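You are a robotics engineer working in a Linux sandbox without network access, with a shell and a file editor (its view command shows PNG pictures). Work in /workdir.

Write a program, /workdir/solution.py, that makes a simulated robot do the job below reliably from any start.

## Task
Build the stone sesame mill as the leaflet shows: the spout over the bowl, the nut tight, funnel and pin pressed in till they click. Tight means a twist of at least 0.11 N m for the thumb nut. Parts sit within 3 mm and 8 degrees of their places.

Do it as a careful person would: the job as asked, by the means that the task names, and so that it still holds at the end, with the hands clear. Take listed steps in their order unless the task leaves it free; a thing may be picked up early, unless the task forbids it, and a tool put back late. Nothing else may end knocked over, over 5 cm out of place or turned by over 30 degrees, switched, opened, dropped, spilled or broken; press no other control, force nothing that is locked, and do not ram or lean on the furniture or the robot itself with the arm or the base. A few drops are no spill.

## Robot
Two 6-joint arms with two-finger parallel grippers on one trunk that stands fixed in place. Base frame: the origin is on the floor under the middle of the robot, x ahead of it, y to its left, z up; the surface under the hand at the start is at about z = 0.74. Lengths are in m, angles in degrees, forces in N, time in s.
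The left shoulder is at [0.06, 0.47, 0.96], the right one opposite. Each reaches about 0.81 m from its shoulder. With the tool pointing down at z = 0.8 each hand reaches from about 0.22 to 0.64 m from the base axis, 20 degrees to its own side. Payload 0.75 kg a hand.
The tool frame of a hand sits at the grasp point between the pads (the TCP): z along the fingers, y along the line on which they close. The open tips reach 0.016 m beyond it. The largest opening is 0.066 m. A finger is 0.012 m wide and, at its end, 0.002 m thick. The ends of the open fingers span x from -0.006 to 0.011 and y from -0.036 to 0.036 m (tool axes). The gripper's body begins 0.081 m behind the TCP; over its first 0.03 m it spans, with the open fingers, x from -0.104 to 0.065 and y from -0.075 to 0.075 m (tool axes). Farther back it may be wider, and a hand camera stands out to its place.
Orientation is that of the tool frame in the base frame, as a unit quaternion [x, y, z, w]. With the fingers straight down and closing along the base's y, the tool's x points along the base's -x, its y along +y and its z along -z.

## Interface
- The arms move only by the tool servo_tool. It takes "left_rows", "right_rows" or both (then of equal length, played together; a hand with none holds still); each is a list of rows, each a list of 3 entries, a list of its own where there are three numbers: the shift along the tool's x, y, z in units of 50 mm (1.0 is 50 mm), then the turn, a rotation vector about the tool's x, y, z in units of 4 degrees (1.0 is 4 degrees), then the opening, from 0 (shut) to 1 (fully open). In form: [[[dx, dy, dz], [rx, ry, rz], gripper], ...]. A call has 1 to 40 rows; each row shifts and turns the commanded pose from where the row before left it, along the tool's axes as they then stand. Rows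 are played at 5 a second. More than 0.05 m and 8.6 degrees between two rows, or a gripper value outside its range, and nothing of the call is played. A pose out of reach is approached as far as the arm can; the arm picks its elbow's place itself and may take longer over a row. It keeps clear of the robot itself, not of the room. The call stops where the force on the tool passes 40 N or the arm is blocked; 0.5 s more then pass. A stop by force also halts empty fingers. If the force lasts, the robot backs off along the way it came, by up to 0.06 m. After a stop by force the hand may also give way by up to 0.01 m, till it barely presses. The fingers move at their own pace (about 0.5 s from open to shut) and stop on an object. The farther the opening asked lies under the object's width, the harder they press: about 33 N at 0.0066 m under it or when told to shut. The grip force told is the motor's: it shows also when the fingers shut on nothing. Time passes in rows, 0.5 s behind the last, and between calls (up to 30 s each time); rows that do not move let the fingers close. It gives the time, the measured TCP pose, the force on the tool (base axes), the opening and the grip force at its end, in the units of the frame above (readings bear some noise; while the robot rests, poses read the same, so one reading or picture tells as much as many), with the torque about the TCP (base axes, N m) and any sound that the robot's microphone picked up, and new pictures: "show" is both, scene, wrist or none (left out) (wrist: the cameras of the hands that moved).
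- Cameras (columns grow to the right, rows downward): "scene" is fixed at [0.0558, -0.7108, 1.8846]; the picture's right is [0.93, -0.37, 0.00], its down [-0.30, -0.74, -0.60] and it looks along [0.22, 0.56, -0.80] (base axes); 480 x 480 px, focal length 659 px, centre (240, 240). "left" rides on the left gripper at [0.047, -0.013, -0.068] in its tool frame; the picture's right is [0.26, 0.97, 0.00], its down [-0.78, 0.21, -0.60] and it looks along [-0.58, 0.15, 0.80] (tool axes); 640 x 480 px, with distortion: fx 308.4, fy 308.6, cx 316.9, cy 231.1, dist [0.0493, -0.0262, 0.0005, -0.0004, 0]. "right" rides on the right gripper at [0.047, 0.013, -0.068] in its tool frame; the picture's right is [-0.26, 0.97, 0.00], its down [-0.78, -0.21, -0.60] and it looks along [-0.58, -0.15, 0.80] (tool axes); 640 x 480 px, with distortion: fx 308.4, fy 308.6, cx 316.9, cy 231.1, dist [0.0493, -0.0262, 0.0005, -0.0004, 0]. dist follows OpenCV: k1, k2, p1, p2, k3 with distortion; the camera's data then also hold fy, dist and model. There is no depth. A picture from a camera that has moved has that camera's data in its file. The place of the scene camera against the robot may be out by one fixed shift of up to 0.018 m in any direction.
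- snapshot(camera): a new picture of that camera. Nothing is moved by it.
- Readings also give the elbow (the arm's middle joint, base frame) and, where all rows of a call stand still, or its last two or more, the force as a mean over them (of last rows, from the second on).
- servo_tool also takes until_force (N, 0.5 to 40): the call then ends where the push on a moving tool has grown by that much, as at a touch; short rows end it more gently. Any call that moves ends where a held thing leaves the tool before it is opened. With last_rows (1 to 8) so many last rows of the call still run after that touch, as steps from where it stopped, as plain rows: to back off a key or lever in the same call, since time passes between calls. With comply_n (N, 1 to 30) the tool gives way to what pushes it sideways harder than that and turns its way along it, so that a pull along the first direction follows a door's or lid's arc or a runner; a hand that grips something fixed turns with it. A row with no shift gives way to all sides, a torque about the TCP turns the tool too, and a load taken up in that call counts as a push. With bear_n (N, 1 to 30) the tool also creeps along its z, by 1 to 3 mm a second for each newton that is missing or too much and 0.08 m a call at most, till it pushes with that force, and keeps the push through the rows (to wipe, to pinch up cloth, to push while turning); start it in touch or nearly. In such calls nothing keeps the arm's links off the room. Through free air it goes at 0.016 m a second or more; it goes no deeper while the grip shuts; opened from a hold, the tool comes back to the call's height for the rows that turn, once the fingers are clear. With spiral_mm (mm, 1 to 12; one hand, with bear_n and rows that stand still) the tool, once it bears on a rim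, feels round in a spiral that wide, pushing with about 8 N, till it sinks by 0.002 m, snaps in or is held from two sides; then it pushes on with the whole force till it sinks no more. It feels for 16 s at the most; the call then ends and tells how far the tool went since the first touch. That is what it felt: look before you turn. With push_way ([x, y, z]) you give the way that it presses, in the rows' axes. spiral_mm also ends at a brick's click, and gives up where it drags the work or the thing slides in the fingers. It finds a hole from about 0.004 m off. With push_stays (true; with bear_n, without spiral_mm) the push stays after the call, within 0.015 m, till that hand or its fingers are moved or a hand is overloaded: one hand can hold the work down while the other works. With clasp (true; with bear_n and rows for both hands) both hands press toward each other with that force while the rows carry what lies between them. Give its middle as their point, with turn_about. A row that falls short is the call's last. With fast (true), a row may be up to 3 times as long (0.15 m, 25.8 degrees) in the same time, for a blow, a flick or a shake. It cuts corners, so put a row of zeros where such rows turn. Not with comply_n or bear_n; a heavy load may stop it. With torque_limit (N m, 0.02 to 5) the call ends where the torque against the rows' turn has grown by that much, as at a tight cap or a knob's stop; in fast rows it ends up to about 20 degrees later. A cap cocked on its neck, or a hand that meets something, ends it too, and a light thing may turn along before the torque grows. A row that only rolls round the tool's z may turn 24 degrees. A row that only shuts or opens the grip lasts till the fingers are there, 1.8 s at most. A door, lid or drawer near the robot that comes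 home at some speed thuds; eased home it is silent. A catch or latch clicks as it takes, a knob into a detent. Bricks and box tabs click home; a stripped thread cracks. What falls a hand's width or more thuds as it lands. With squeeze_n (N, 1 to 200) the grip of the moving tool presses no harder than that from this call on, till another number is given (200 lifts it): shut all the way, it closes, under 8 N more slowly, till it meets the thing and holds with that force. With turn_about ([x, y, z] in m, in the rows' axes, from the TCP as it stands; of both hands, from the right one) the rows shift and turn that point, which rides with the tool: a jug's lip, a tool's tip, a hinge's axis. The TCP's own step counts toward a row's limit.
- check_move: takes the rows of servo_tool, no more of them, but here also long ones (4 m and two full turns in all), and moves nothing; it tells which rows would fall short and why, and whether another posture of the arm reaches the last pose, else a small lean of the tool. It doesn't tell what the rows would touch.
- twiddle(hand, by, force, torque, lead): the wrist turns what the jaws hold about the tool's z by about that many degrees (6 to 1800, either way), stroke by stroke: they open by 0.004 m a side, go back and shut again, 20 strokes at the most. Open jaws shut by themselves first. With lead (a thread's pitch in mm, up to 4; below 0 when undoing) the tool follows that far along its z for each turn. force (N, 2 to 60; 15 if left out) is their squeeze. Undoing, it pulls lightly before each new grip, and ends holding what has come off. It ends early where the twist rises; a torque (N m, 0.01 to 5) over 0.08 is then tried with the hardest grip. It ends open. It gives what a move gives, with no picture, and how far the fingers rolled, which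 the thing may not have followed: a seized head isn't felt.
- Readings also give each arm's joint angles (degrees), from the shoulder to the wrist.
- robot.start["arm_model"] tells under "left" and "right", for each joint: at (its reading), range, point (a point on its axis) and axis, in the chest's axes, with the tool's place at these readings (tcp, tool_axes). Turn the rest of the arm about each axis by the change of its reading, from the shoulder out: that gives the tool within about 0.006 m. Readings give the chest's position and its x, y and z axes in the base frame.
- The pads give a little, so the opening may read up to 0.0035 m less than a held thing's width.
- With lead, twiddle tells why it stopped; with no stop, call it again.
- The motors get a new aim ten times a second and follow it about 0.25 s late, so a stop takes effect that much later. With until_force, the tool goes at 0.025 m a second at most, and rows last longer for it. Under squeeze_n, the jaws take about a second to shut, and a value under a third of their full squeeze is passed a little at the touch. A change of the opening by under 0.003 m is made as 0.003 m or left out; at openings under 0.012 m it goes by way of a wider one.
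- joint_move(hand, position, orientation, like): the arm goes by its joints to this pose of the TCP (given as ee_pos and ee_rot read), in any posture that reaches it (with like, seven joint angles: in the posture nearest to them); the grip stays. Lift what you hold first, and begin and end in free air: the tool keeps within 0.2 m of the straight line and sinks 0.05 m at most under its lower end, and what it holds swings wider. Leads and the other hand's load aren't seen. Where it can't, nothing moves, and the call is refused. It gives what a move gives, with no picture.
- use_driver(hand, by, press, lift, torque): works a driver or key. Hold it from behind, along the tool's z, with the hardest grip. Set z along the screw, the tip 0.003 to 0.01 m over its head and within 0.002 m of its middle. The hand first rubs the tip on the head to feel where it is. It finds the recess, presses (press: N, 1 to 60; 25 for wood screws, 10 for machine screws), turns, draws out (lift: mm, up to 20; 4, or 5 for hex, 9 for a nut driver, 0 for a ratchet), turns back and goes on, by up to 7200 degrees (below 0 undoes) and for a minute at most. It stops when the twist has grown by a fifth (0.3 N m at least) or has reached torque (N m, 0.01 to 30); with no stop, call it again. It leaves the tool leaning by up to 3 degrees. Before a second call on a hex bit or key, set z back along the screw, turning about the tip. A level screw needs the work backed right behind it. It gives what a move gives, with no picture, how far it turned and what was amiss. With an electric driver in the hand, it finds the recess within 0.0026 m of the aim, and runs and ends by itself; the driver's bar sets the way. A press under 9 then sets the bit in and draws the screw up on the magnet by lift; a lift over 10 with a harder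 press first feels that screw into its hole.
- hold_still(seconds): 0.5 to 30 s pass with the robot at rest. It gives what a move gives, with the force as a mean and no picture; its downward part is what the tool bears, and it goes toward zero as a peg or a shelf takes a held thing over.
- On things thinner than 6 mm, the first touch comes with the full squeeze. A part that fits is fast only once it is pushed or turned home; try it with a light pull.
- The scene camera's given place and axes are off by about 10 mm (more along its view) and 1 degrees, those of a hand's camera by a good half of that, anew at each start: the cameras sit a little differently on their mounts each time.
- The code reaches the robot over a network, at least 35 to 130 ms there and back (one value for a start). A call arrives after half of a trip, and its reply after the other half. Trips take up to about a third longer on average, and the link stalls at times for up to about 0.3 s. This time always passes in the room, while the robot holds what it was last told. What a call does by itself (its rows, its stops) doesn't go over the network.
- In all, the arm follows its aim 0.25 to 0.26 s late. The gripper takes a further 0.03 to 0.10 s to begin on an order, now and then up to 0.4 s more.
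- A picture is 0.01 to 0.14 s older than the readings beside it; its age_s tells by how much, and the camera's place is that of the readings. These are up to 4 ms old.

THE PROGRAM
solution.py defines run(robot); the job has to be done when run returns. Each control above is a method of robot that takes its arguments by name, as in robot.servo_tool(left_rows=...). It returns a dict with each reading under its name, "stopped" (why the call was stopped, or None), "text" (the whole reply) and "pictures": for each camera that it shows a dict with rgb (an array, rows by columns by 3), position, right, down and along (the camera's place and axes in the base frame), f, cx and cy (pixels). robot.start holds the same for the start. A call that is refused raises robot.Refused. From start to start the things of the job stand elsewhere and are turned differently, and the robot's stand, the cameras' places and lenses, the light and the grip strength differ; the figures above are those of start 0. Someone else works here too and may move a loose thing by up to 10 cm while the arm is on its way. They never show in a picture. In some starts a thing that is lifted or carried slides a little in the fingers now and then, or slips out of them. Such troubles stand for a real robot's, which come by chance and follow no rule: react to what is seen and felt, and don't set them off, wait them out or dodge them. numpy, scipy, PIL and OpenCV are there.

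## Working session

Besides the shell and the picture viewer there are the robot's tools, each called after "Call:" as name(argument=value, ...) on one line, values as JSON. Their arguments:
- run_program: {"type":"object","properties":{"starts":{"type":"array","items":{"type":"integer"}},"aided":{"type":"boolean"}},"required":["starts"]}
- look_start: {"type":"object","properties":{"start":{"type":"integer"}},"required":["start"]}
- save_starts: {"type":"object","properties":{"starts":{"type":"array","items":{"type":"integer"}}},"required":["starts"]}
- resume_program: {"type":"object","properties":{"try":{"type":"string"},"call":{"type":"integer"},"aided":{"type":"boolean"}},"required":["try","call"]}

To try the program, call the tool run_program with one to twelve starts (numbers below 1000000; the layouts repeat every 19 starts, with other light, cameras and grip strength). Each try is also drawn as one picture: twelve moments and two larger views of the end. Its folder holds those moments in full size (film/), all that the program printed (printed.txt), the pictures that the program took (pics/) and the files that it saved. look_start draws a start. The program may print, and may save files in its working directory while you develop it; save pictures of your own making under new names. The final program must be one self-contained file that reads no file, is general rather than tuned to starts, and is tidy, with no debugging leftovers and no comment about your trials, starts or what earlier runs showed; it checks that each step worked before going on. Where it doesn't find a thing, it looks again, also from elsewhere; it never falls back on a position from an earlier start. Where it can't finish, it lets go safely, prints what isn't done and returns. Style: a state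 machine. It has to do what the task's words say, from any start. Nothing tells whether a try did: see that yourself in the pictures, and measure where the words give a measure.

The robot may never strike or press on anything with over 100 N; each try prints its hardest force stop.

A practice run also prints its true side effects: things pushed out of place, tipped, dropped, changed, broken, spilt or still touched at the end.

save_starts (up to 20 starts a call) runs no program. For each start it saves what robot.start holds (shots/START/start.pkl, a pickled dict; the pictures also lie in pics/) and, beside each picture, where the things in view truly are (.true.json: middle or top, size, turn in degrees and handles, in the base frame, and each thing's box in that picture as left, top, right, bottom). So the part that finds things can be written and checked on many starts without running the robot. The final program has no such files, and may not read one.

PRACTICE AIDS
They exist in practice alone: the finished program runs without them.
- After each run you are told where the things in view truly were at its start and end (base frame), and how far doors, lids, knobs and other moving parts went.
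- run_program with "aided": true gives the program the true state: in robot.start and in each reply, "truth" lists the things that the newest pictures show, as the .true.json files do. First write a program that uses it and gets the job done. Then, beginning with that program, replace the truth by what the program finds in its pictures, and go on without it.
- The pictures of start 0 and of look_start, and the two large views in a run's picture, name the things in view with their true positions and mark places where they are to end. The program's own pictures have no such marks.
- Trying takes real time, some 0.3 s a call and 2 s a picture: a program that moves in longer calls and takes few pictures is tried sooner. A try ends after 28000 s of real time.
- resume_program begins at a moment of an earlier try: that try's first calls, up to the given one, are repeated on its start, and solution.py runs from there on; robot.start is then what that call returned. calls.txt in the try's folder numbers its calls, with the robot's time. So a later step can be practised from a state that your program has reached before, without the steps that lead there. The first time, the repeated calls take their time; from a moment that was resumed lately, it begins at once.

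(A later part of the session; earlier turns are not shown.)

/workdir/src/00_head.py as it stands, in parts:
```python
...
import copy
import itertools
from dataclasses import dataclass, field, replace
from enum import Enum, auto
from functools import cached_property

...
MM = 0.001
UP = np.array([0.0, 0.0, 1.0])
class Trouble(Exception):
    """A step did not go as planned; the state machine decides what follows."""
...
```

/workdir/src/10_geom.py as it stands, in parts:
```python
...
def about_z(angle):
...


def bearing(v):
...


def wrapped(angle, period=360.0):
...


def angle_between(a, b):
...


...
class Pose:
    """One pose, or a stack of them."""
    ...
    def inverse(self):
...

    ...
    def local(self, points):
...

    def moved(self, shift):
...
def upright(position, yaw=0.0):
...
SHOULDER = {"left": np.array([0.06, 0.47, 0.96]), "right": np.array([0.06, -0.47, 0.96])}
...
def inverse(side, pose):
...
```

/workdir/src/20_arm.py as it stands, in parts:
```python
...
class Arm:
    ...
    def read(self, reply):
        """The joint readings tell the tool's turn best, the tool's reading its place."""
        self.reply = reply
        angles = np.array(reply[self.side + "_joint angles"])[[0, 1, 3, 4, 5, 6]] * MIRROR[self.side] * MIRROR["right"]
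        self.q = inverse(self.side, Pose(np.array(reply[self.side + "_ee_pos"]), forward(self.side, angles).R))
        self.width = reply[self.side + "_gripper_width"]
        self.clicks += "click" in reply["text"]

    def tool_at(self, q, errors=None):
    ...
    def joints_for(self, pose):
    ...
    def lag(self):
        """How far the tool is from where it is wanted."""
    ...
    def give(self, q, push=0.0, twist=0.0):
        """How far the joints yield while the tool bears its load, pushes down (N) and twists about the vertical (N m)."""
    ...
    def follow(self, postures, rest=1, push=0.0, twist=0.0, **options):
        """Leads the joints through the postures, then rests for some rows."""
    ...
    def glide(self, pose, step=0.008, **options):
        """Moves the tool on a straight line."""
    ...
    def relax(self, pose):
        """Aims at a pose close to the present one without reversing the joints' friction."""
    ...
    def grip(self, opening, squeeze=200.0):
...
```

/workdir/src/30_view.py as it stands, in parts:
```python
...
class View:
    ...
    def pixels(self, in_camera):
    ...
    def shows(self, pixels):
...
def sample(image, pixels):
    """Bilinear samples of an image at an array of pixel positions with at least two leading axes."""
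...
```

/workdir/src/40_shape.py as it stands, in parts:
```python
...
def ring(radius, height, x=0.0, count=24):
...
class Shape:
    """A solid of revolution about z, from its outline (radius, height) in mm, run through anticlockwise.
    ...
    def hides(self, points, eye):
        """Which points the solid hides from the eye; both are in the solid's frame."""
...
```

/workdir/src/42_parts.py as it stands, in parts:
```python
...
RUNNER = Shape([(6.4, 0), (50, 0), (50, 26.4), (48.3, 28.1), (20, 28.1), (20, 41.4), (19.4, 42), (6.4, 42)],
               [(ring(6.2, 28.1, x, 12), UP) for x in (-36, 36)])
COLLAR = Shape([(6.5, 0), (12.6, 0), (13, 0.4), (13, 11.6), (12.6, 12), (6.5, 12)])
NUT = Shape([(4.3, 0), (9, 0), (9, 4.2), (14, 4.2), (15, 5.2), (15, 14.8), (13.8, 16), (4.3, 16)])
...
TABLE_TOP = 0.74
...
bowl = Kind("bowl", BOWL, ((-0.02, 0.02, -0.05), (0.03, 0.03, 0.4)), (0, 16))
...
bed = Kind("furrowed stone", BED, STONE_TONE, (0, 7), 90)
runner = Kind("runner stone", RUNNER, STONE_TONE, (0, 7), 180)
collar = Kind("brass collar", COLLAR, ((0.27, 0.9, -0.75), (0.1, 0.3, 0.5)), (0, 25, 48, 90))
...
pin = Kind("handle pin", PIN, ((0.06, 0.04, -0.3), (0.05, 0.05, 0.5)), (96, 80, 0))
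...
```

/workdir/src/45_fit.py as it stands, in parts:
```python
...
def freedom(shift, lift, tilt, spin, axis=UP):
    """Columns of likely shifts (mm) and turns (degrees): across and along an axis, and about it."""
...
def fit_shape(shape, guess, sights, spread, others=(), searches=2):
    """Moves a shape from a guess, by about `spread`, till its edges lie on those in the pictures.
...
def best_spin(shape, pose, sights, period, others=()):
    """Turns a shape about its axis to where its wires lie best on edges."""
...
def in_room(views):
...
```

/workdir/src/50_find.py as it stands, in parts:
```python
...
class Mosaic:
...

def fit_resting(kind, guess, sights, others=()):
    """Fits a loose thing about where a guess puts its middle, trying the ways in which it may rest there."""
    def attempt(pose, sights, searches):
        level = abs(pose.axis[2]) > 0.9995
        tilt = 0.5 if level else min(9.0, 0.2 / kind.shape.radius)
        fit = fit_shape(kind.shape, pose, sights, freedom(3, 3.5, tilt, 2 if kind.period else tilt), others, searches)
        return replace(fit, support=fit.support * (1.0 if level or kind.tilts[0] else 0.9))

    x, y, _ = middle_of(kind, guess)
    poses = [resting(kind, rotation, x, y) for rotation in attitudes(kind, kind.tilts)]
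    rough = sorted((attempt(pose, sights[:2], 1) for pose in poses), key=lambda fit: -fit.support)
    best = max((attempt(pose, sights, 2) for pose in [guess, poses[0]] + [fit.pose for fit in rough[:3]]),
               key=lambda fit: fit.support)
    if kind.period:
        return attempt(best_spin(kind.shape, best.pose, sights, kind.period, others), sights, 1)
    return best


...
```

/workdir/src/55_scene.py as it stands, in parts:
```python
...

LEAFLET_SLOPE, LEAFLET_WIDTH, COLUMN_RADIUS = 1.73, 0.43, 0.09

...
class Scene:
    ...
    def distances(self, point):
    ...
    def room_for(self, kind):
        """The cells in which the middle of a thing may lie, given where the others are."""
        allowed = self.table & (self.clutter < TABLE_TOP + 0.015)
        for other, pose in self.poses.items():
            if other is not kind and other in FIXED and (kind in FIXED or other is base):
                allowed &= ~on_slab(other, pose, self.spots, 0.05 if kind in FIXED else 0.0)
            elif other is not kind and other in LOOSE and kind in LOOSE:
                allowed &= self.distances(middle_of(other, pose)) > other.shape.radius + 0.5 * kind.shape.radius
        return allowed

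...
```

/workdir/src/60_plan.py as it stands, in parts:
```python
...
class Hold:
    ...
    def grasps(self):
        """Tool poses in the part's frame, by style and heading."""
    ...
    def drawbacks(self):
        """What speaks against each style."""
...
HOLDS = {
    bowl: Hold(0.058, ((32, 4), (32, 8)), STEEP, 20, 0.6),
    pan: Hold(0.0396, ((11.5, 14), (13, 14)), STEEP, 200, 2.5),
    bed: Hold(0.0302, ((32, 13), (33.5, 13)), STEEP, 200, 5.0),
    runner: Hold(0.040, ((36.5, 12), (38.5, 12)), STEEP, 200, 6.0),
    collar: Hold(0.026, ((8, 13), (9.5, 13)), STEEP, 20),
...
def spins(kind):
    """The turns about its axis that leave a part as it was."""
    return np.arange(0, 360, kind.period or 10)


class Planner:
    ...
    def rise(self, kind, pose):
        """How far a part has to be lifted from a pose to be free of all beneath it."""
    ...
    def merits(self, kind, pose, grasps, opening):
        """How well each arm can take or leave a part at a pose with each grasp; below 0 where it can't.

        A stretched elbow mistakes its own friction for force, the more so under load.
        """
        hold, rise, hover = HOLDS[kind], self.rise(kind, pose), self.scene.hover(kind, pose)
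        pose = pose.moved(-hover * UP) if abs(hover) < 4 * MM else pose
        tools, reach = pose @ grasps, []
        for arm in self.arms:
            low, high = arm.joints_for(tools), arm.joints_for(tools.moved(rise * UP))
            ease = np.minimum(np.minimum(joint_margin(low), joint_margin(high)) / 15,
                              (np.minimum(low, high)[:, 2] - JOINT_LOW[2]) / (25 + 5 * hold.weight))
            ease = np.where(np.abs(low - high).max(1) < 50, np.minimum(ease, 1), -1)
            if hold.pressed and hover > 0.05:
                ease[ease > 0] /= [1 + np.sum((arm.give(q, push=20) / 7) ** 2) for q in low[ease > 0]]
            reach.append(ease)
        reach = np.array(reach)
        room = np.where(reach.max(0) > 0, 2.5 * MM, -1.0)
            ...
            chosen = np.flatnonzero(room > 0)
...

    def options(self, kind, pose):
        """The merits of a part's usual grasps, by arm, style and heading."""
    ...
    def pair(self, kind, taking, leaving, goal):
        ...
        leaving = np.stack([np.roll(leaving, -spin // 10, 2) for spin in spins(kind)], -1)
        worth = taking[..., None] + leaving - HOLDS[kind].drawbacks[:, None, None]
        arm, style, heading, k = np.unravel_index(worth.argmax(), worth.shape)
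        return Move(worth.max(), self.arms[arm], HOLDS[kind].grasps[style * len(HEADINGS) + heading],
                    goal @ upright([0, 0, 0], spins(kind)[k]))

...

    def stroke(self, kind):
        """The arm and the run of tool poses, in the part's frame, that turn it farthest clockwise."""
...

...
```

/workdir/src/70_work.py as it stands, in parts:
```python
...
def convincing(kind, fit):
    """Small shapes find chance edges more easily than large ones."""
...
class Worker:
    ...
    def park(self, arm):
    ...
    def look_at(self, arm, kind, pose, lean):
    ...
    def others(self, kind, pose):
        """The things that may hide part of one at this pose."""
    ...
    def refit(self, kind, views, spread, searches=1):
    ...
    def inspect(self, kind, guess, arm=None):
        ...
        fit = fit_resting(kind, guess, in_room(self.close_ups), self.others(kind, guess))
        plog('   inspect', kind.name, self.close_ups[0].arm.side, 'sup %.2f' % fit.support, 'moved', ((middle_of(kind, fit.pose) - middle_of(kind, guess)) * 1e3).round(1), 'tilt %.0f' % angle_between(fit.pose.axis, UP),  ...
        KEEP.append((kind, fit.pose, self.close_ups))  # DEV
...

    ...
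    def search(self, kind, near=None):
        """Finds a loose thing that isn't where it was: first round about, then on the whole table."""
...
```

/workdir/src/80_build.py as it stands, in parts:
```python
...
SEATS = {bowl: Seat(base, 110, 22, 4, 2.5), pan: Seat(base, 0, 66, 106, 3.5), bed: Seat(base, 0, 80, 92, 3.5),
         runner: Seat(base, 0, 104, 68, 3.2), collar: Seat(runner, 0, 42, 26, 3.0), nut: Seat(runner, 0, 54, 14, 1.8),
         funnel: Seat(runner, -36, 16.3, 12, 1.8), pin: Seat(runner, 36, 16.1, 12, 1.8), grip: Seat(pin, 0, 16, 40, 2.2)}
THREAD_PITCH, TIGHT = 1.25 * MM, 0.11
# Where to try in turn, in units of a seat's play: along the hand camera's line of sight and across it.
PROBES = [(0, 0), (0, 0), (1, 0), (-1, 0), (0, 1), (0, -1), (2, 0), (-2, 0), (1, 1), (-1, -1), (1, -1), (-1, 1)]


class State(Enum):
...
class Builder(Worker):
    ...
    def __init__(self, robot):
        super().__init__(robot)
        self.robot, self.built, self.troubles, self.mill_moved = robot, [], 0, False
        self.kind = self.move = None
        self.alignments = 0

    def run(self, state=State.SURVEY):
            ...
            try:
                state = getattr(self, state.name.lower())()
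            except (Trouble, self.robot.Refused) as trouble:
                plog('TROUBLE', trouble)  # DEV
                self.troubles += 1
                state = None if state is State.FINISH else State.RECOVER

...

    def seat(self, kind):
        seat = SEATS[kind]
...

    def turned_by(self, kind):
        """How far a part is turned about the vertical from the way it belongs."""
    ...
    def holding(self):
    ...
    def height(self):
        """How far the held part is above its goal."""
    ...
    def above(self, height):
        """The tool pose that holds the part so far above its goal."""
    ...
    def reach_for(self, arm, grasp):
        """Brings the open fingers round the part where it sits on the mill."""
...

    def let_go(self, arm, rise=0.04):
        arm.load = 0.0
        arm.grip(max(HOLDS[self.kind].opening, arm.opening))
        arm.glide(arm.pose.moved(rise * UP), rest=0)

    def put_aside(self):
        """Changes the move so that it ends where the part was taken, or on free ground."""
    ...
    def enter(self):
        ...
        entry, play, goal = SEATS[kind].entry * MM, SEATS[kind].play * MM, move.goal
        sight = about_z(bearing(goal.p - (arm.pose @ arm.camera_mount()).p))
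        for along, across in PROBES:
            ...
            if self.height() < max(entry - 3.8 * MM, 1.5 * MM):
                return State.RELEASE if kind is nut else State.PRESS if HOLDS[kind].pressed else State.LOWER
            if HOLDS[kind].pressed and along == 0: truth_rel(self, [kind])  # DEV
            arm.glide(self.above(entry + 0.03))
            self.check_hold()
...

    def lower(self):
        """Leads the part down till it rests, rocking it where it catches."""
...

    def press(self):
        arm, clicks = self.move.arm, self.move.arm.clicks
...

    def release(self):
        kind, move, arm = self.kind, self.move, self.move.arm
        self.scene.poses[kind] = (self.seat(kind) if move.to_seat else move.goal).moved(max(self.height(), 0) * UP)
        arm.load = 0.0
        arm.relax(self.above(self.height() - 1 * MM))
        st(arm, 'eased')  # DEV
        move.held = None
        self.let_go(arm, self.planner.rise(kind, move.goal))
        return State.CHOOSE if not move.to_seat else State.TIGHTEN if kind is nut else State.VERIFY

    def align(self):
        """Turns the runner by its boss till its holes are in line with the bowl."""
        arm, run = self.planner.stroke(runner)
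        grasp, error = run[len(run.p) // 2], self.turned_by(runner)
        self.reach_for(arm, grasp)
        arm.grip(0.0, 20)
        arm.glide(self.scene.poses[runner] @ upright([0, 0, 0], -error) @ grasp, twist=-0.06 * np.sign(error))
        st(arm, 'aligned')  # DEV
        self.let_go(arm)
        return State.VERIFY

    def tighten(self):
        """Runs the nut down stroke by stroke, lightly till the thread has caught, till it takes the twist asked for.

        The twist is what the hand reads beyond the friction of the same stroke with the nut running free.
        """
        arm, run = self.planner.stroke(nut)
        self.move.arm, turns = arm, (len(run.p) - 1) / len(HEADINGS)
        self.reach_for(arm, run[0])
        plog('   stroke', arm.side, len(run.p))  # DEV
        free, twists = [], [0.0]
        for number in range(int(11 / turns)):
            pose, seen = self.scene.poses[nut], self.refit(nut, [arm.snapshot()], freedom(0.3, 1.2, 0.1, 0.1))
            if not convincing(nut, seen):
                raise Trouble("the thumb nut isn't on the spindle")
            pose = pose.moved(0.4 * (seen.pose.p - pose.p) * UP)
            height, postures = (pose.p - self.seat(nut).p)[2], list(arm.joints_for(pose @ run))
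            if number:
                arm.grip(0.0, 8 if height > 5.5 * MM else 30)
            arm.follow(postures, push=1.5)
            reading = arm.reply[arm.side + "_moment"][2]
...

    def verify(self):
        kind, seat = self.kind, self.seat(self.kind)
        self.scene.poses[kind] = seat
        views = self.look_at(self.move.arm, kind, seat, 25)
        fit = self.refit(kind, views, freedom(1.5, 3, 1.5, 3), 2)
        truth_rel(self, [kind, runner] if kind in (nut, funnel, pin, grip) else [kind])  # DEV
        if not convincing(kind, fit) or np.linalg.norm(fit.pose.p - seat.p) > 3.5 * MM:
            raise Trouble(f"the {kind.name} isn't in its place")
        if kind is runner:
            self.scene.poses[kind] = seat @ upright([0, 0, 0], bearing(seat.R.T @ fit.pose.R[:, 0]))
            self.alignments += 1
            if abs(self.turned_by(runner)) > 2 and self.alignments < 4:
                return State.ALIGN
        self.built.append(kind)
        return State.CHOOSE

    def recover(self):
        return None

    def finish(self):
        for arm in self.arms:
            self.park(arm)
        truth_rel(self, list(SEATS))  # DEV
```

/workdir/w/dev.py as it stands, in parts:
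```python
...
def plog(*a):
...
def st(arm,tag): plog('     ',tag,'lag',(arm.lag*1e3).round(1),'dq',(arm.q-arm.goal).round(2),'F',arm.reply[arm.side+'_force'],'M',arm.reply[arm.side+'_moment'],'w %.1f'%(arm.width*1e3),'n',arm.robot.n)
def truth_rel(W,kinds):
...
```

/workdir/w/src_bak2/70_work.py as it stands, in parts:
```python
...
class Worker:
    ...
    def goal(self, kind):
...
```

```bash
cd /workdir; python3 - <<'EOF'
def sub(p,a,b,n=1):
    s=open(p).read(); assert s.count(a)>=1,(p,a); open(p,'w').write(s.replace(a,b) if n==0 else s.replace(a,b,n))
sub('src/20_arm.py','''        self.clicks += "click" in reply["text"]
''','''        self.clicks += bool(re.search("heard:.*(snap|click)", reply["text"]))
''')
sub('src/00_head.py','import itertools\n','import itertools\nimport re\nfrom collections import Counter\n')
sub('src/42_parts.py','''COLLAR = Shape(''','''# The runner's two holes look alike. The dark flecks on its top tell them apart: x is toward the hole for the pin.
FLECKS = np.array([(x, y, 28.1) for x, y in [
    (20, -24), (10, 34), (28, -12), (-12, -26), (29, 22), (29, 13), (1, 30), (8, 24), (2, 38), (-4, -30), (18, 15),
    (-32, 18), (22, 26), (-26, -24), (-11, -38), (36, 13), (-22, 8), (-8, 22), (-14, 30), (-26, -7)]]) * MM
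COLLAR = Shape(''')
sub('src/42_parts.py','STONE_TONE, (0, 7), 180)','STONE_TONE, (0, 7), 360)')
sub('src/50_find.py','''def fit_resting(''','''def fleck_depth(pose, sights):
    """How much darker than their surroundings the runner's flecks are in the pictures, if it lies so."""
    depths = []
    for view, camera in sights:
        grey, seen = np.log(view.rgb.mean(2, dtype=np.float32) + 4), camera.inverse() @ pose
        core, halo = (sample(grey, view.pixels(seen.place(FLECKS[:, None] + ring(radius, 0, count=8) * MM))).mean(1)
                      for radius in (0.9, 3.5))
        shown = view.shows(view.pixels(seen.place(FLECKS))) & ~RUNNER.hides(FLECKS, pose.local(camera.p))
        depths += list(np.clip(halo - core, -0.08, 0.08)[shown])
    return np.mean(depths or [0.0])


def oriented(kind, pose, sights, others=()):
    """The pose of a thing that isn't round, turned about its axis the way the pictures show."""
    pose = best_spin(kind.shape, pose, sights, kind.period, others)
    pose = fit_shape(kind.shape, pose, sights, freedom(0.5, 0.5, 0.3, 2), others, 1).pose
    if kind is runner:
        return max((pose, pose @ upright([0, 0, 0], 180)), key=lambda end: fleck_depth(end, sights))
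    return pose


def fit_resting(''')
sub('src/50_find.py','''        return attempt(best_spin(kind.shape, best.pose, sights, kind.period, others), sights, 1)''','''        return attempt(oriented(kind, best.pose, sights, others), sights, 1)''')
sub('src/55_scene.py','''        allowed = self.table & (self.clutter < TABLE_TOP + 0.015)
''','''        in_reach = np.min([self.distances(shoulder) for shoulder in SHOULDER.values()], 0) < REACH
        allowed = self.table & in_reach & (self.clutter < TABLE_TOP + 0.015)
''')
sub('src/55_scene.py','LEAFLET_SLOPE, LEAFLET_WIDTH, COLUMN_RADIUS = 1.73, 0.43, 0.09','LEAFLET_SLOPE, LEAFLET_WIDTH, COLUMN_RADIUS, REACH = 1.73, 0.43, 0.09, 0.73')
p='src/60_plan.py'
sub(p,'''    """The turns about its axis that leave a part as it was."""
    return np.arange(0, 360, kind.period or 10)
''','''    """The turns about its axis with which a part may be put down. The runner can be turned once it is on."""
    return np.arange(0, 360, 10 if kind is runner else kind.period or 10)
''')
sub(p,'''            ease = np.where(np.abs(low - high).max(1) < 50, np.minimum(ease, 1), -1)
            if hold.pressed and hover > 0.05:
                ease[ease > 0] /= [1 + np.sum((arm.give(q, push=20) / 7) ** 2) for q in low[ease > 0]]
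            reach.append(ease)
''','''            reach.append(np.where(np.abs(low - high).max(1) < 50, np.minimum(ease, 1), -1))
''')
sub(p,'''        worth = taking[..., None] + leaving - HOLDS[kind].drawbacks[:, None, None]
''','''        worth = taking[..., None] + leaving - HOLDS[kind].drawbacks[:, None, None]
        worth -= 0.002 * np.abs(wrapped(spins(kind), kind.period or 10))
''')
sub(p,'''    def stroke(self, kind):''','''    def pressing(self, kind):
        """The arm and the grasp that yield least in pressing a part home."""
        pose, hold, choices = self.scene.poses[kind], HOLDS[kind], []
        for arm, merits in zip(self.arms, self.options(kind, pose) - hold.drawbacks[:, None]):
            for k in np.flatnonzero(merits > 0):
                q = arm.joints_for(pose @ hold.grasps[k])
                choices.append((merits.flat[k] - np.sum((arm.give(q, push=20) / 5) ** 2) - 0.02 * max(55 - q[2], 0), arm, hold.grasps[k]))
        if not choices:
            raise Trouble(f"no hand can press the {kind.name}")
        return max(choices, key=lambda choice: choice[0])[1:]

    def stroke(self, kind):''')
p='src/80_build.py'
sub(p,'''return State.RELEASE if kind is nut else State.PRESS if HOLDS[kind].pressed else State.LOWER
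            if HOLDS[kind].pressed and along == 0: truth_rel(self, [kind])  # DEV
''','''return State.RELEASE if kind is nut else State.LOWER
''')
s=open(p).read()
a=s.index('    def press(self):'); b=s.index('    def tighten(self):')
s=s[:a]+'''    def release(self):
        kind, move, arm = self.kind, self.move, self.move.arm
        place = Pose(self.seat(kind).p, move.goal.R) if move.to_seat else move.goal
        self.scene.poses[kind] = place.moved(max(self.height(), 0) * UP)
        arm.load = 0.0
        arm.relax(self.above(self.height() - 1 * MM))
        st(arm, 'eased')  # DEV
        move.held = None
        self.let_go(arm, self.planner.rise(kind, move.goal))
        return self.securing() if move.to_seat else State.CHOOSE

    def align(self):
        """Turns the runner by its boss toward where the hole for the pin faces the bowl."""
        pose, (arm, run) = self.scene.poses[runner], self.planner.stroke(runner)
        span = 10 * (len(run.p) - 1)
        angle = np.clip(self.turned_by(runner), -span, span)
        self.move.arm, grasp = arm, run[round((span - angle) / 20)]
        self.reach_for(arm, grasp)
        arm.grip(0.0, 20)
        arc = [self.scene.poses[runner] @ upright([0, 0, 0], -part) for part in np.linspace(0, angle, int(abs(angle) / 5) + 2)]
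        arm.follow([arm.joints_for(step @ grasp) for step in arc], twist=-0.1 * np.sign(angle), rest=2)
        st(arm, 'aligned by %.1f of %.1f' % (angle, self.turned_by(runner)))  # DEV
        self.scene.poses[runner] = Pose(pose.p, arc[-1].R)
        self.let_go(arm)
        return State.VERIFY

    def press(self):
        """Takes the part anew with a stiff arm and pushes harder and harder till it clicks."""
        arm, grasp = self.planner.pressing(self.kind)
        self.move.arm = arm
        plog('   pressing', arm.side, 'lean %.0f' % angle_between(grasp.axis, -UP), arm.joints_for(self.scene.poses[self.kind] @ grasp).round(0))  # DEV
        self.reach_for(arm, grasp)
        arm.grip(0.0)
        for push in PUSHES:
            if self.kind in self.secured or arm.lag[2] < -6 * MM:
                break
            arm.follow([arm.goal], push=push, rest=2)
            st(arm, 'push %d' % push)  # DEV
        arm.relax(arm.pose)
        self.let_go(arm)
        if self.kind not in self.secured:
            raise Trouble(f"the {self.kind.name} doesn't click")
        return State.VERIFY

'''+s[b:]
a=s.index('    def verify(self):')
s=s[:a]+'''    def verify(self):
        """Looks whether the part sits in its place."""
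        kind, seat = self.kind, self.seat(self.kind)
        self.scene.poses[kind] = Pose(seat.p, self.scene.poses[kind].R) if kind is runner else seat
        views = self.look_at(self.move.arm, kind, seat, 25)
        fit = self.refit(kind, views, freedom(1.5, 3, 1.5, 3), 2)
        truth_rel(self, [kind, runner] if kind in (nut, funnel, pin, grip) else [kind])  # DEV
        if not convincing(kind, fit) or np.linalg.norm(fit.pose.p - seat.p) > 3.5 * MM:
            raise Trouble(f"the {kind.name} isn't in its place")
        if kind is runner:
            seen = oriented(kind, fit.pose, in_room(views), self.others(kind, seat))
            self.scene.poses[kind] = seat @ upright([0, 0, 0], bearing(seat.R.T @ seen.R[:, 0]))
            plog('   turned by %.1f' % self.turned_by(runner), 'flecks %.3f' % fleck_depth(seen, in_room(views)))  # DEV
            self.alignments += 1
            if abs(self.turned_by(runner)) > (2 if self.alignments < 5 else 5):
                return State.ALIGN
        self.built.append(kind)
        return State.CHOOSE

    def recover(self):
        """Gets the hand clear after a trouble and takes the step up again, unless it has failed too often."""
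        move = self.move
        if self.troubles[self.kind] > PATIENCE:
            return State.FINISH
        if self.kind is None:
            return State.SURVEY
        if move is None:
            return State.CHOOSE
        if self.holding():
            pose = move.arm.pose @ move.held
            self.withdraw(move.arm, self.planner.rise(self.kind, pose))
            return self.put_aside() if move.to_seat else State.CARRY
        if move.held is not None:
            self.scene.poses[self.kind], move.held = move.arm.pose @ move.held, None
        self.let_go(move.arm)
        return State.CHOOSE

    def finish(self):
        for arm in self.arms:
            self.park(arm)
        truth_rel(self, list(SEATS))  # DEV


'''
open(p,'w').write(s)
sub(p,'''THREAD_PITCH, TIGHT = 1.25 * MM, 0.11
''','''THREAD_PITCH, TIGHT = 1.25 * MM, 0.11
PUSHES = (3, 6, 9, 12, 15, 18, 21, 24, 27, 30)
PATIENCE = 5
''')
sub(p,'self.robot, self.built, self.troubles, self.mill_moved = robot, [], 0, False','self.robot, self.built, self.troubles, self.mill_moved = robot, [], Counter(), False')
sub(p,'self.troubles += 1','self.troubles[self.kind] += 1')
sub(p,'''    def let_go(self, arm, rise=0.04):
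        arm.load = 0.0
        arm.grip(max(HOLDS[self.kind].opening, arm.opening))
        arm.glide(arm.pose.moved(rise * UP), rest=0)
''','''    def withdraw(self, arm, rise):
        arm.glide(arm.pose.moved(rise * UP), rest=0)

    def let_go(self, arm, rise=0.04):
        arm.load = 0.0
        arm.grip(max(HOLDS[self.kind].opening, arm.opening))
        self.withdraw(arm, rise)

    def securing(self):
        """The state that follows once the part is on its seat."""
        if self.kind is nut:
            return State.TIGHTEN
        return State.PRESS if HOLDS[self.kind].pressed and self.kind not in self.secured else State.VERIFY
''')
sub(p,'''            try:
                state = getattr(self, state.name.lower())()
''','''            try:
                state = getattr(self, state.name.lower())()
''')
# clicks: per part
sub(p,'''    def seat(self, kind):''','''    def clicked(self):
        """Whether a click was heard since the part was brought to its seat."""
        return sum(arm.clicks for arm in self.arms) > self.clicks_before

    def seat(self, kind):''')
sub(p,'self.kind not in self.secured','not self.clicked()',0)
sub(p,'self.kind in self.secured','self.clicked()',0)
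sub(p,'        self.alignments = 0\n','        self.alignments = self.clicks_before = 0\n')
sub(p,'''        sight = about_z(bearing(goal.p''','''        self.clicks_before = sum(arm.clicks for arm in self.arms)
        sight = about_z(bearing(goal.p''')
sub('src/70_work.py',"'hover %.1f' %","'flecks %.3f' % fleck_depth(fit.pose, in_room(self.close_ups)) if kind is runner else '', 'hover %.1f' %")
EOF
sed -n 33,42p src/10_geom.py; w/mk.sh src/*.py w/dev.py w/e6.py; cat w/resume.txt; export OMP_NUM_THREADS=1; (python3 w/pl.py 0 1 2 3 4 5 > w/o1.txt 2>&1 &  python3 w/pl.py 6 7 8 9 10 > w/o2.txt 2>&1; wait); cut -c1-330 w/o1.txt w/o2.txt
```

```text
def bearing(v):
    return np.degrees(np.arctan2(v[..., 1], v[..., 0]))


def wrapped(angle, period=360.0):
    return (angle + period / 2) % period - period / 2


def angle_between(a, b):
    return np.degrees(np.arccos(np.clip(unit(a) @ unit(b), -1, 1)))
0 14s [np.float64(0.59), np.float64(0.66)]  | bowl 5.9R l20 b49 | pan 5.8L l28 b55 | ston 5.7L l28 b59 | ston 5.5L l28 b56 | coll 5.7R l35 b43 | nut 5.8R l35 b42 stroke l 120 l35 b46 | funn 4.4R VIA l85 b92 | pin 4.1R VIA l100 b97 | grip 5.9R l35 b43
1 8s [np.float64(0.7), np.float64(0.62)]  | bowl 6.0R l10 b53 | pan 4.5L VIA l0 b84 | ston 5.1L l50 b44 | ston 5.2L l60 b52 | coll 5.8R l28 b45 | nut 5.8R l28 b44 stroke r 120 l40 b34 | funn 5.7R l60 b58 | pin 5.9R l20 b48 | grip 5.9R l20 b44
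2 6s [np.float64(0.62), np.float64(0.71)]  | bowl 5.5R l40 b66 | pan 5.8L l35 b55 | ston 5.5L l28 b44 | ston 5.5L l40 b61 | coll 5.5R l50 b45 | nut 5.8L l28 b47 stroke l 120 l40 b31 | funn 4.9R VIA l100 b48 | pin 5.6R l85 b68 | grip 5.8R l45 b47
3 8s [np.float64(0.56), np.float64(0.63)]  | bowl 6.0R l0 b54 | pan 5.8L l28 b64 | ston 5.8L l28 b68 | ston 5.6L l28 b68 | coll 5.7R l28 b44 | nut 6.0L l10 b47 stroke l 120 l20 b48 | funn 5.7R l60 b61 | pin 5.6R l73 b80 | grip 5.9R l20 b43
4 8s [np.float64(0.55), np.float64(0.69)]  | bowl 5.9R l20 b51 | pan 5.8L l28 b73 | ston 5.8L l28 b71 | ston 5.8L l28 b70 | coll 6.0L l10 b44 | nut 5.7R l45 b42 stroke l 120 l10 b46 | funn 5.6R l60 b37 | pin 5.6R l85 b72 | grip 5.8R l40 b48
5 6s [np.float64(0.59), np.float64(0.73)]  | bowl 5.9R l35 b58 | pan 5.8L l35 b62 | ston 5.7L l28 b60 | ston 5.6L l28 b58 | coll 5.7L l28 b56 | nut 5.5R l50 b34 stroke l 120 l35 b46 | funn 5.8L l50 b50 | pin 5.4R l90 b68 | grip 5.8R l50 b46
6 6s [np.float64(0.63), np.float64(0.62)]  | bowl 5.7R l40 b48 | pan 5.7L l35 b50 | ston 5.5L l35 b53 | ston 5.5L l40 b58 | coll 5.8R l28 b44 | nut 5.8R l28 b43 stroke r 120 l40 b35 | funn 5.6R l100 b84 | pin 5.5R l73 b68 | grip 5.6R l35 b36
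7 7s [np.float64(0.55), np.float64(0.7)]  | bowl 5.9R l20 b47 | pan 5.8L l28 b61 | ston 5.8L l28 b69 | ston 5.8L l28 b70 | coll 5.5R l50 b44 | nut 5.7R l50 b43 stroke l 120 l10 b46 | funn 5.1R l60 b20 | pin 5.6R l66 b47 | grip 5.8R l40 b42
8 7s [np.float64(0.67), np.float64(0.61)]  | bowl 6.0R l0 b44 | pan 5.5L l40 b47 | ston 5.3L l40 b45 | ston 5.3L l60 b61 | coll 5.8R l20 b40 | nut 5.8R l28 b43 stroke r 120 l35 b35 | funn 5.7R l60 b47 | pin 5.6R l85 b73 | grip 5.9R l20 b42
9 7s [np.float64(0.57), np.float64(0.65)]  | bowl 6.0R l10 b47 | pan 5.8L l28 b62 | ston 5.8L l28 b66 | ston 5.7L l28 b65 | coll 5.6R l35 b45 | nut 5.8R l35 b44 stroke l 120 l28 b49 | funn 5.7R l60 b43 | pin 5.6R l85 b86 | grip 5.9R l28 b43
10 7s [np.float64(0.59), np.float64(0.61)]  | bowl 6.0L l0 b59 | pan 5.8L l28 b59 | ston 5.7L l28 b57 | ston 5.6L l28 b56 | coll 5.8R l20 b39 | nut 5.8R l28 b43 stroke l 120 l35 b41 | funn 5.7R l60 b47 | pin 5.6R l85 b74 | grip 5.9R l20 b42
```

Call:
run_program(starts=[0,1,2,4,6,7,9,10], aided=true)

```text
start 0: the program ran to its end; ended at 1992 s after 928 calls; force stops 0; side effects: none; picture: runs/027_start0/film.png
truly, at the start (base frame, m): mill base middle [0.434, 0.054, 0.826], turned 173.0 degrees; sesame bowl middle [0.37, -0.089, 0.765], turned 14.0 degrees; catch pan middle [0.354, 0.315, 0.756], turned -83.0 degrees; furrowed millstone middle [0.513, 0.457, 0.765], turned -128.0 degrees; runner stone middle [0.54, 0.243, 0.769], turned 79.0 degrees; brass collar middle [0.296, -0.296, 0.754], turned 95.0 degrees; wooden grip middle [0.439, -0.284, 0.771], turned -93.0 degrees; thumb nut middle [0.466, -0.376, 0.748], turned 66.0 degrees; copper funnel middle [0.613, -0.073, 0.752], turned -142.0 degrees; handle pin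 middle [0.461, -0.153, 0.756], turned 61.0 degrees; mill fittings board middle [0.414, -0.2, 0.751], turned -93.0 degrees; millstone board middle [0.436, 0.315, 0.744], turned -89.0 degrees; sesame mill leaflet middle [0.75, 0.043, 0.873], turned -91.0 degrees
truly, at the end (base frame, m): mill base middle [0.434, 0.055, 0.826], turned 173.0 degrees; sesame bowl middle [0.359, 0.062, 0.779], turned 139.0 degrees; catch pan middle [0.455, 0.053, 0.814], turned 173.0 degrees; furrowed millstone middle [0.468, 0.051, 0.838], turned -94.0 degrees; runner stone middle [0.468, 0.051, 0.865], turned 173.0 degrees; brass collar middle [0.468, 0.051, 0.892], turned -175.0 degrees; wooden grip middle [0.439, -0.283, 0.771], turned -92.0 degrees; thumb nut middle [0.469, 0.051, 0.907], turned 149.0 degrees; copper funnel middle [0.504, 0.046, 0.882], turned 82.0 degrees; handle pin middle [0.36, -0.169, 0.756], turned 59.0 degrees; millstone board middle [0.436, 0.315, 0.744], turned -89.0 degrees; mill fittings board middle [0.413, -0.2, 0.751], turned -93.0 degrees

start 1: the program ran to its end; ended at 1111 s after 511 calls; force stops 0; side effects: none; picture: runs/027_start1/film.png
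truly, at the start (base frame, m): mill base middle [0.512, -0.094, 0.826], turned -96.0 degrees; sesame bowl middle [0.583, -0.271, 0.765], turned 120.0 degrees; catch pan middle [0.413, 0.204, 0.756], turned 107.0 degrees; furrowed millstone middle [0.615, 0.358, 0.765], turned -82.0 degrees; runner stone middle [0.566, 0.158, 0.769], turned -86.0 degrees; brass collar middle [0.521, -0.591, 0.746], turned -111.0 degrees; wooden grip middle [0.489, -0.429, 0.771], turned 10.0 degrees; thumb nut middle [0.399, -0.543, 0.748], turned 174.0 degrees; copper funnel middle [0.499, -0.276, 0.76], turned 89.0 degrees; handle pin middle [0.535, -0.377, 0.776], turned -90.0 degrees; millstone board middle [0.486, 0.214, 0.744], turned -86.0 degrees; mill fittings board middle [0.505, -0.365, 0.751], turned -90.0 degrees
truly, at the end (base frame, m): mill base middle [0.512, -0.094, 0.826], turned -96.0 degrees; sesame bowl middle [0.503, -0.168, 0.779], turned -87.0 degrees; catch pan middle [0.514, -0.072, 0.814], turned -96.0 degrees; furrowed millstone middle [0.515, -0.059, 0.838], turned -94.0 degrees; runner stone middle [0.516, -0.059, 0.865], turned -97.0 degrees; brass collar middle [0.516, -0.059, 0.892], turned 24.0 degrees; wooden grip middle [0.489, -0.429, 0.771], turned 10.0 degrees; thumb nut middle [0.515, -0.059, 0.907], turned 120.0 degrees; copper funnel middle [0.52, -0.024, 0.883], turned -179.0 degrees; handle pin middle [0.535, -0.377, 0.776], turned -90.0 degrees; mill fittings board middle [0.505, -0.365, 0.751], turned -90.0 degrees; millstone board middle [0.486, 0.214, 0.744], turned -86.0 degrees

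start 2: the program ran to its end; ended at 1589 s after 747 calls; force stops 0; side effects: none; picture: runs/027_start2/film.png
truly, at the start (base frame, m): mill base middle [0.523, 0.019, 0.826], turned -94.0 degrees; sesame bowl middle [0.388, 0.13, 0.757], turned -83.0 degrees; catch pan middle [0.439, 0.331, 0.756], turned -91.0 degrees; furrowed millstone middle [0.609, 0.409, 0.766], turned -156.0 degrees; runner stone middle [0.566, 0.256, 0.769], turned -91.0 degrees; brass collar middle [0.365, -0.326, 0.754], turned -173.0 degrees; wooden grip middle [0.465, -0.35, 0.771], turned -155.0 degrees; thumb nut middle [0.348, 0.015, 0.748], turned -62.0 degrees; copper funnel middle [0.577, -0.159, 0.76], turned 136.0 degrees; handle pin middle [0.477, -0.297, 0.756], turned -136.0 degrees; millstone board middle [0.491, 0.319, 0.744], turned -91.0 degrees; mill fittings board middle [0.496, -0.274, 0.751], turned -89.0 degrees
truly, at the end (base frame, m): mill base middle [0.488, 0.009, 0.826], turned -112.0 degrees; sesame bowl middle [0.474, -0.044, 0.782], turned -136.0 degrees; catch pan middle [0.496, 0.028, 0.814], turned -111.0 degrees; furrowed millstone middle [0.5, 0.041, 0.838], turned 68.0 degrees; runner stone middle [0.5, 0.041, 0.865], turned -105.0 degrees; brass collar middle [0.5, 0.041, 0.892], turned -72.0 degrees; wooden grip middle [0.465, -0.35, 0.771], turned -155.0 degrees; thumb nut middle [0.501, 0.042, 0.907], turned -121.0 degrees; copper funnel middle [0.577, -0.159, 0.76], turned 136.0 degrees; handle pin middle [0.477, -0.297, 0.756], turned -136.0 degrees; millstone board middle [0.491, 0.319, 0.744], turned -91.0 degrees; mill fittings board middle [0.496, -0.274, 0.751], turned -89.0 degrees

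start 4: the program ran to its end; ended at 1429 s after 643 calls; force stops 0; side effects: none; picture: runs/027_start4/film.png
truly, at the start (base frame, m): mill base middle [0.454, 0.062, 0.826], turned -99.0 degrees; sesame bowl middle [0.372, -0.397, 0.757], turned -169.0 degrees; catch pan middle [0.385, 0.338, 0.756], turned -8.0 degrees; furrowed millstone middle [0.629, 0.502, 0.764], turned 23.0 degrees; runner stone middle [0.549, 0.312, 0.769], turned -92.0 degrees; brass collar middle [0.324, 0.107, 0.746], turned 102.0 degrees; wooden grip middle [0.432, -0.309, 0.771], turned -22.0 degrees; thumb nut middle [0.336, -0.139, 0.756], turned -48.0 degrees; copper funnel middle [0.361, -0.225, 0.76], turned -111.0 degrees; handle pin middle [0.411, -0.151, 0.756], turned -120.0 degrees; mill fittings board middle [0.449, -0.208, 0.751], turned -92.0 degrees; millstone board middle [0.476, 0.377, 0.744], turned -92.0 degrees
truly, at the end (base frame, m): mill base middle [0.454, 0.062, 0.826], turned -99.0 degrees; sesame bowl middle [0.443, -0.012, 0.779], turned 108.0 degrees; catch pan middle [0.457, 0.083, 0.814], turned -99.0 degrees; furrowed millstone middle [0.46, 0.096, 0.838], turned -9.0 degrees; runner stone middle [0.46, 0.096, 0.865], turned -99.0 degrees; brass collar middle [0.459, 0.096, 0.892], turned 139.0 degrees; wooden grip middle [0.432, -0.309, 0.771], turned -22.0 degrees; thumb nut middle [0.459, 0.096, 0.907], turned -163.0 degrees; copper funnel middle [0.361, -0.225, 0.76], turned -111.0 degrees; handle pin middle [0.411, -0.151, 0.756], turned -120.0 degrees; millstone board middle [0.476, 0.377, 0.744], turned -92.0 degrees; mill fittings board middle [0.449, -0.208, 0.751], turned -92.0 degrees

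start 6: the program ran to its end; ended at 1736 s after 806 calls; force stops 0; side effects: none; picture: runs/027_start6/film.png
truly, at the start (base frame, m): mill base middle [0.505, -0.018, 0.826], turned -14.0 degrees; sesame bowl middle [0.504, -0.425, 0.757], turned -180.0 degrees; catch pan middle [0.43, 0.387, 0.756], turned 174.0 degrees; furrowed millstone middle [0.629, 0.439, 0.763], turned -84.0 degrees; runner stone middle [0.61, 0.264, 0.769], turned 88.0 degrees; brass collar middle [0.387, -0.438, 0.746], turned 104.0 degrees; wooden grip middle [0.472, -0.349, 0.771], turned 24.0 degrees; thumb nut middle [0.348, -0.305, 0.748], turned 76.0 degrees; copper funnel middle [0.613, -0.193, 0.76], turned 105.0 degrees; handle pin middle [0.465, -0.262, 0.756], turned 50.0 degrees; mill fittings board middle [0.505, -0.265, 0.751], turned -90.0 degrees; millstone board middle [0.513, 0.286, 0.744], turned -91.0 degrees
truly, at the end (base frame, m): mill base middle [0.505, -0.018, 0.826], turned -14.0 degrees; sesame bowl middle [0.577, -0.035, 0.779], turned -169.0 degrees; catch pan middle [0.484, -0.013, 0.814], turned -14.0 degrees; furrowed millstone middle [0.471, -0.009, 0.838], turned -107.0 degrees; runner stone middle [0.471, -0.009, 0.865], turned -14.0 degrees; brass collar middle [0.471, -0.009, 0.892], turned -126.0 degrees; wooden grip middle [0.472, -0.349, 0.771], turned 24.0 degrees; thumb nut middle [0.471, -0.009, 0.907], turned 129.0 degrees; copper funnel middle [0.436, 0.0, 0.882], turned 90.0 degrees; handle pin middle [0.469, -0.265, 0.756], turned -28.0 degrees; mill fittings board middle [0.505, -0.265, 0.751], turned -90.0 degrees; millstone board middle [0.513, 0.285, 0.744], turned -91.0 degrees

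start 7: the program ran to its end; ended at 1788 s after 833 calls; force stops 0; side effects: none; picture: runs/027_start7/film.png
truly, at the start (base frame, m): mill base middle [0.469, 0.069, 0.826], turned -92.0 degrees; sesame bowl middle [0.363, -0.228, 0.765], turned -82.0 degrees; catch pan middle [0.365, 0.318, 0.756], turned -88.0 degrees; furrowed millstone middle [0.562, 0.469, 0.766], turned -177.0 degrees; runner stone middle [0.549, 0.3, 0.769], turned -89.0 degrees; brass collar middle [0.53, -0.343, 0.752], turned 94.0 degrees; wooden grip middle [0.507, -0.296, 0.771], turned -89.0 degrees; thumb nut middle [0.398, -0.348, 0.753], turned 5.0 degrees; copper funnel middle [0.483, -0.379, 0.752], turned 119.0 degrees; handle pin middle [0.47, -0.198, 0.756], turned 73.0 degrees; mill fittings board middle [0.476, -0.215, 0.751], turned -89.0 degrees; millstone board middle [0.472, 0.36, 0.744], turned -89.0 degrees
truly, at the end (base frame, m): mill base middle [0.469, 0.069, 0.826], turned -92.0 degrees; sesame bowl middle [0.465, -0.008, 0.779], turned 41.0 degrees; catch pan middle [0.469, 0.091, 0.814], turned -91.0 degrees; furrowed millstone middle [0.47, 0.104, 0.838], turned 86.0 degrees; runner stone middle [0.47, 0.104, 0.865], turned -94.0 degrees; brass collar middle [0.47, 0.104, 0.892], turned -160.0 degrees; wooden grip middle [0.507, -0.296, 0.771], turned -89.0 degrees; thumb nut middle [0.47, 0.104, 0.907], turned 135.0 degrees; copper funnel middle [0.472, 0.14, 0.882], turned 47.0 degrees; handle pin middle [0.471, 0.068, 0.894], turned -150.0 degrees; millstone board middle [0.472, 0.36, 0.744], turned -89.0 degrees; blue tea bowl middle [0.423, -0.638, 0.763], turned -90.0 degrees; mill fittings board middle [0.476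, -0.215, 0.751], turned -89.0 degrees

start 9: the program did not end by itself; ended at 11004 s after 5661 calls; force stops 0; side effects: none; picture: runs/027_start9/film.png
truly, at the start (base frame, m): mill base middle [0.453, 0.017, 0.826], turned -83.0 degrees; sesame bowl middle [0.292, -0.456, 0.757], turned -136.0 degrees; catch pan middle [0.347, 0.329, 0.756], turned -93.0 degrees; furrowed millstone middle [0.542, 0.427, 0.766], turned 142.0 degrees; runner stone middle [0.472, 0.249, 0.769], turned -93.0 degrees; brass collar middle [0.35, -0.351, 0.754], turned 80.0 degrees; wooden grip middle [0.399, -0.327, 0.771], turned 13.0 degrees; thumb nut middle [0.296, -0.355, 0.756], turned 123.0 degrees; copper funnel middle [0.517, -0.158, 0.76], turned -93.0 degrees; handle pin middle [0.389, -0.247, 0.756], turned 90.0 degrees; millstone board middle [0.399, 0.315, 0.744], turned -93.0 degrees; mill fittings board middle [0.405, -0.265, 0.751], turned -90.0 degrees
truly, at the end (base frame, m): mill base middle [0.453, 0.017, 0.826], turned -83.0 degrees; sesame bowl middle [0.461, -0.058, 0.779], turned 89.0 degrees; catch pan middle [0.566, 0.172, 0.76], turned 36.0 degrees; furrowed millstone middle [0.542, 0.427, 0.766], turned 142.0 degrees; runner stone middle [0.472, 0.249, 0.769], turned -93.0 degrees; brass collar middle [0.35, -0.351, 0.754], turned 80.0 degrees; wooden grip middle [0.399, -0.327, 0.771], turned 13.0 degrees; thumb nut middle [0.296, -0.355, 0.756], turned 123.0 degrees; copper funnel middle [0.517, -0.158, 0.76], turned -93.0 degrees; handle pin middle [0.389, -0.247, 0.756], turned 90.0 degrees; millstone board middle [0.399, 0.315, 0.744], turned -93.0 degrees; sesame mill leaflet middle [0.716, -0.045, 0.873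], turned -94.0 degrees; mill fittings board middle [0.405, -0.265, 0.751], turned -90.0 degrees

start 10: the program ran to its end; ended at 1119 s after 531 calls; force stops 0; side effects: none; picture: runs/027_start10/film.png
truly, at the start (base frame, m): mill base middle [0.404, 0.015, 0.826], turned 175.0 degrees; sesame bowl middle [0.318, 0.157, 0.757], turned 61.0 degrees; catch pan middle [0.326, 0.379, 0.756], turned -82.0 degrees; furrowed millstone middle [0.471, 0.5, 0.766], turned 122.0 degrees; runner stone middle [0.499, 0.311, 0.769], turned -82.0 degrees; brass collar middle [0.484, -0.232, 0.754], turned -165.0 degrees; wooden grip middle [0.39, -0.293, 0.771], turned 26.0 degrees; thumb nut middle [0.277, -0.355, 0.751], turned -108.0 degrees; copper funnel middle [0.491, -0.312, 0.76], turned 53.0 degrees; handle pin middle [0.367, -0.256, 0.756], turned -4.0 degrees; millstone board middle [0.414, 0.362, 0.744], turned -82.0 degrees; mill fittings board middle [0.394, -0.217, 0.751], turned -89.0 degrees; sesame mill leaflet middle [0.72, 0.024, 0.873], turned -87.0 degrees
truly, at the end (base frame, m): mill base middle [0.404, 0.015, 0.826], turned 175.0 degrees; sesame bowl middle [0.33, 0.021, 0.779], turned 105.0 degrees; catch pan middle [0.425, 0.014, 0.814], turned 174.0 degrees; furrowed millstone middle [0.439, 0.012, 0.838], turned -94.0 degrees; runner stone middle [0.439, 0.012, 0.865], turned 175.0 degrees; brass collar middle [0.439, 0.012, 0.892], turned -67.0 degrees; wooden grip middle [0.39, -0.293, 0.771], turned 26.0 degrees; thumb nut middle [0.439, 0.012, 0.907], turned 2.0 degrees; copper funnel middle [0.491, -0.312, 0.76], turned 53.0 degrees; handle pin middle [0.367, -0.256, 0.756], turned -4.0 degrees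; millstone board middle [0.415, 0.362, 0.744], turned -82.0 degrees; mill fittings board middle [0.394, -0.217, 0.751], turned -89.0 degrees
```

```bash
cd /workdir; cat > w/tr.sh <<'EOF'
#!/bin/bash
# troubles of a run, with the state in which each came
for d in runs/$1_start*; do echo "== $d $(grep -c '' $d/log.txt) lines; last: $(grep -E '^[A-Z_]+ ' $d/log.txt | tail -1)"; awk '/^[A-Z_]+ .*n [0-9]+ t/{s=$0} /^TROUBLE/{print "   " s " :: " substr($0,9,110)}' $d/log.txt | head -${2:-8}; [ -s $d/printed.txt ] && head -c 600 $d/printed.txt; done
EOF
chmod +x w/tr.sh; w/tr.sh 027 7
```

```text
== runs/027_start0 465 lines; last: FINISH handle pin n 926 t 1932
   LOCATE handle pin n 518 t 1215 :: the handle pin isn't found
   LOCATE handle pin n 593 t 1356 :: the handle pin isn't found
   LOCATE handle pin n 702 t 1528 :: the handle pin isn't found
   LOCATE handle pin n 776 t 1666 :: the handle pin isn't found
   LOCATE handle pin n 826 t 1754 :: the handle pin isn't found
   LOCATE handle pin n 876 t 1844 :: the handle pin isn't found
== runs/027_start1 376 lines; last: FINISH funnel n 509 t 1215
   PRESS funnel n 466 t 1119 :: the funnel doesn't click
   PLAN funnel n 492 t 1172 :: no grasp takes the funnel to its place
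   PLAN funnel n 497 t 1186 :: no grasp takes the funnel to its place
   PLAN funnel n 501 t 1196 :: no grasp takes the funnel to its place
   PLAN funnel n 505 t 1206 :: no grasp takes the funnel to its place
   PLAN funnel n 509 t 1214 :: no grasp takes the funnel to its place
== runs/027_start10 324 lines; last: TROUBLE it found no way there; nothing moved
   CARRY furrowed stone n 141 t 320 :: the left arm was stopped: stopped in row 32 (left hand): the held thing left the tool; the commanded pose is n
   TIGHTEN thumb nut n 337 t 667 :: the left arm was stopped: stopped in row 25 (left hand): the held thing left the tool; the commanded pose is n
   PICK thumb nut n 450 t 1060 :: the left arm was stopped: stopped in row 7 (left hand): the held thing left the tool; the commanded pose is no
   LOCATE thumb nut n 461 t 1075 :: the left arm was stopped: out of reach
   LOCATE thumb nut n 527 t 1193 :: it found no way there; nothing moved
   LOCATE thumb nut n 527 t 1193 :: it found no way there; nothing moved
   LOCATE thumb nut n 527 t 1194 :: it found no way there; nothing moved
== runs/027_start2 381 lines; last: FINISH thumb nut n 745 t 1615
   VERIFY thumb nut n 463 t 1098 :: the thumb nut isn't in its place
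   LOCATE thumb nut n 470 t 1107 :: the thumb nut isn't found
   LOCATE thumb nut n 545 t 1262 :: the thumb nut isn't found
   LOCATE thumb nut n 596 t 1359 :: the thumb nut isn't found
   LOCATE thumb nut n 646 t 1444 :: the thumb nut isn't found
   LOCATE thumb nut n 696 t 1528 :: the thumb nut isn't found
== runs/027_start4 337 lines; last: FINISH thumb nut n 641 t 1415
   VERIFY thumb nut n 388 t 966 :: the thumb nut isn't in its place
   PICK thumb nut n 403 t 989 :: the left arm was stopped: stopped in row 6 (left hand): the held thing left the tool; the commanded pose is no
   LOCATE thumb nut n 414 t 1005 :: the thumb nut isn't found
   LOCATE thumb nut n 487 t 1154 :: the thumb nut isn't found
   LOCATE thumb nut n 538 t 1240 :: the thumb nut isn't found
   LOCATE thumb nut n 590 t 1331 :: the thumb nut isn't found
== runs/027_start6 418 lines; last: FINISH handle pin n 804 t 1737
   PLAN handle pin n 564 t 1318 :: no grasp takes the handle pin to its place
   PLAN handle pin n 580 t 1345 :: no grasp takes the handle pin to its place
   LOCATE handle pin n 580 t 1346 :: the handle pin isn't found
   LOCATE handle pin n 655 t 1477 :: the handle pin isn't found
   LOCATE handle pin n 707 t 1569 :: the handle pin isn't found
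   PLAN handle pin n 804 t 1737 :: no grasp takes the handle pin to its place
== runs/027_start7 464 lines; last: TROUBLE it found no way there; nothing moved
   PRESS handle pin n 552 t 1282 :: the handle pin isn't where it was
   LOCATE handle pin n 557 t 1293 :: the handle pin isn't found
   LOCATE handle pin n 633 t 1430 :: the handle pin isn't found
   LOCATE handle pin n 683 t 1519 :: the handle pin isn't found
   LOCATE handle pin n 733 t 1610 :: the handle pin isn't found
   LOCATE handle pin n 783 t 1695 :: the left arm was stopped: out of reach
   FINISH handle pin n 832 t 1783 :: it found no way there; nothing moved
== runs/027_start9 4223 lines; last: LOCATE catch pan n 5661 t 8617
   CARRY catch pan n 109 t 264 :: the left arm was stopped: stopped in row 19 (left hand): the held thing left the tool; the commanded pose is n
```

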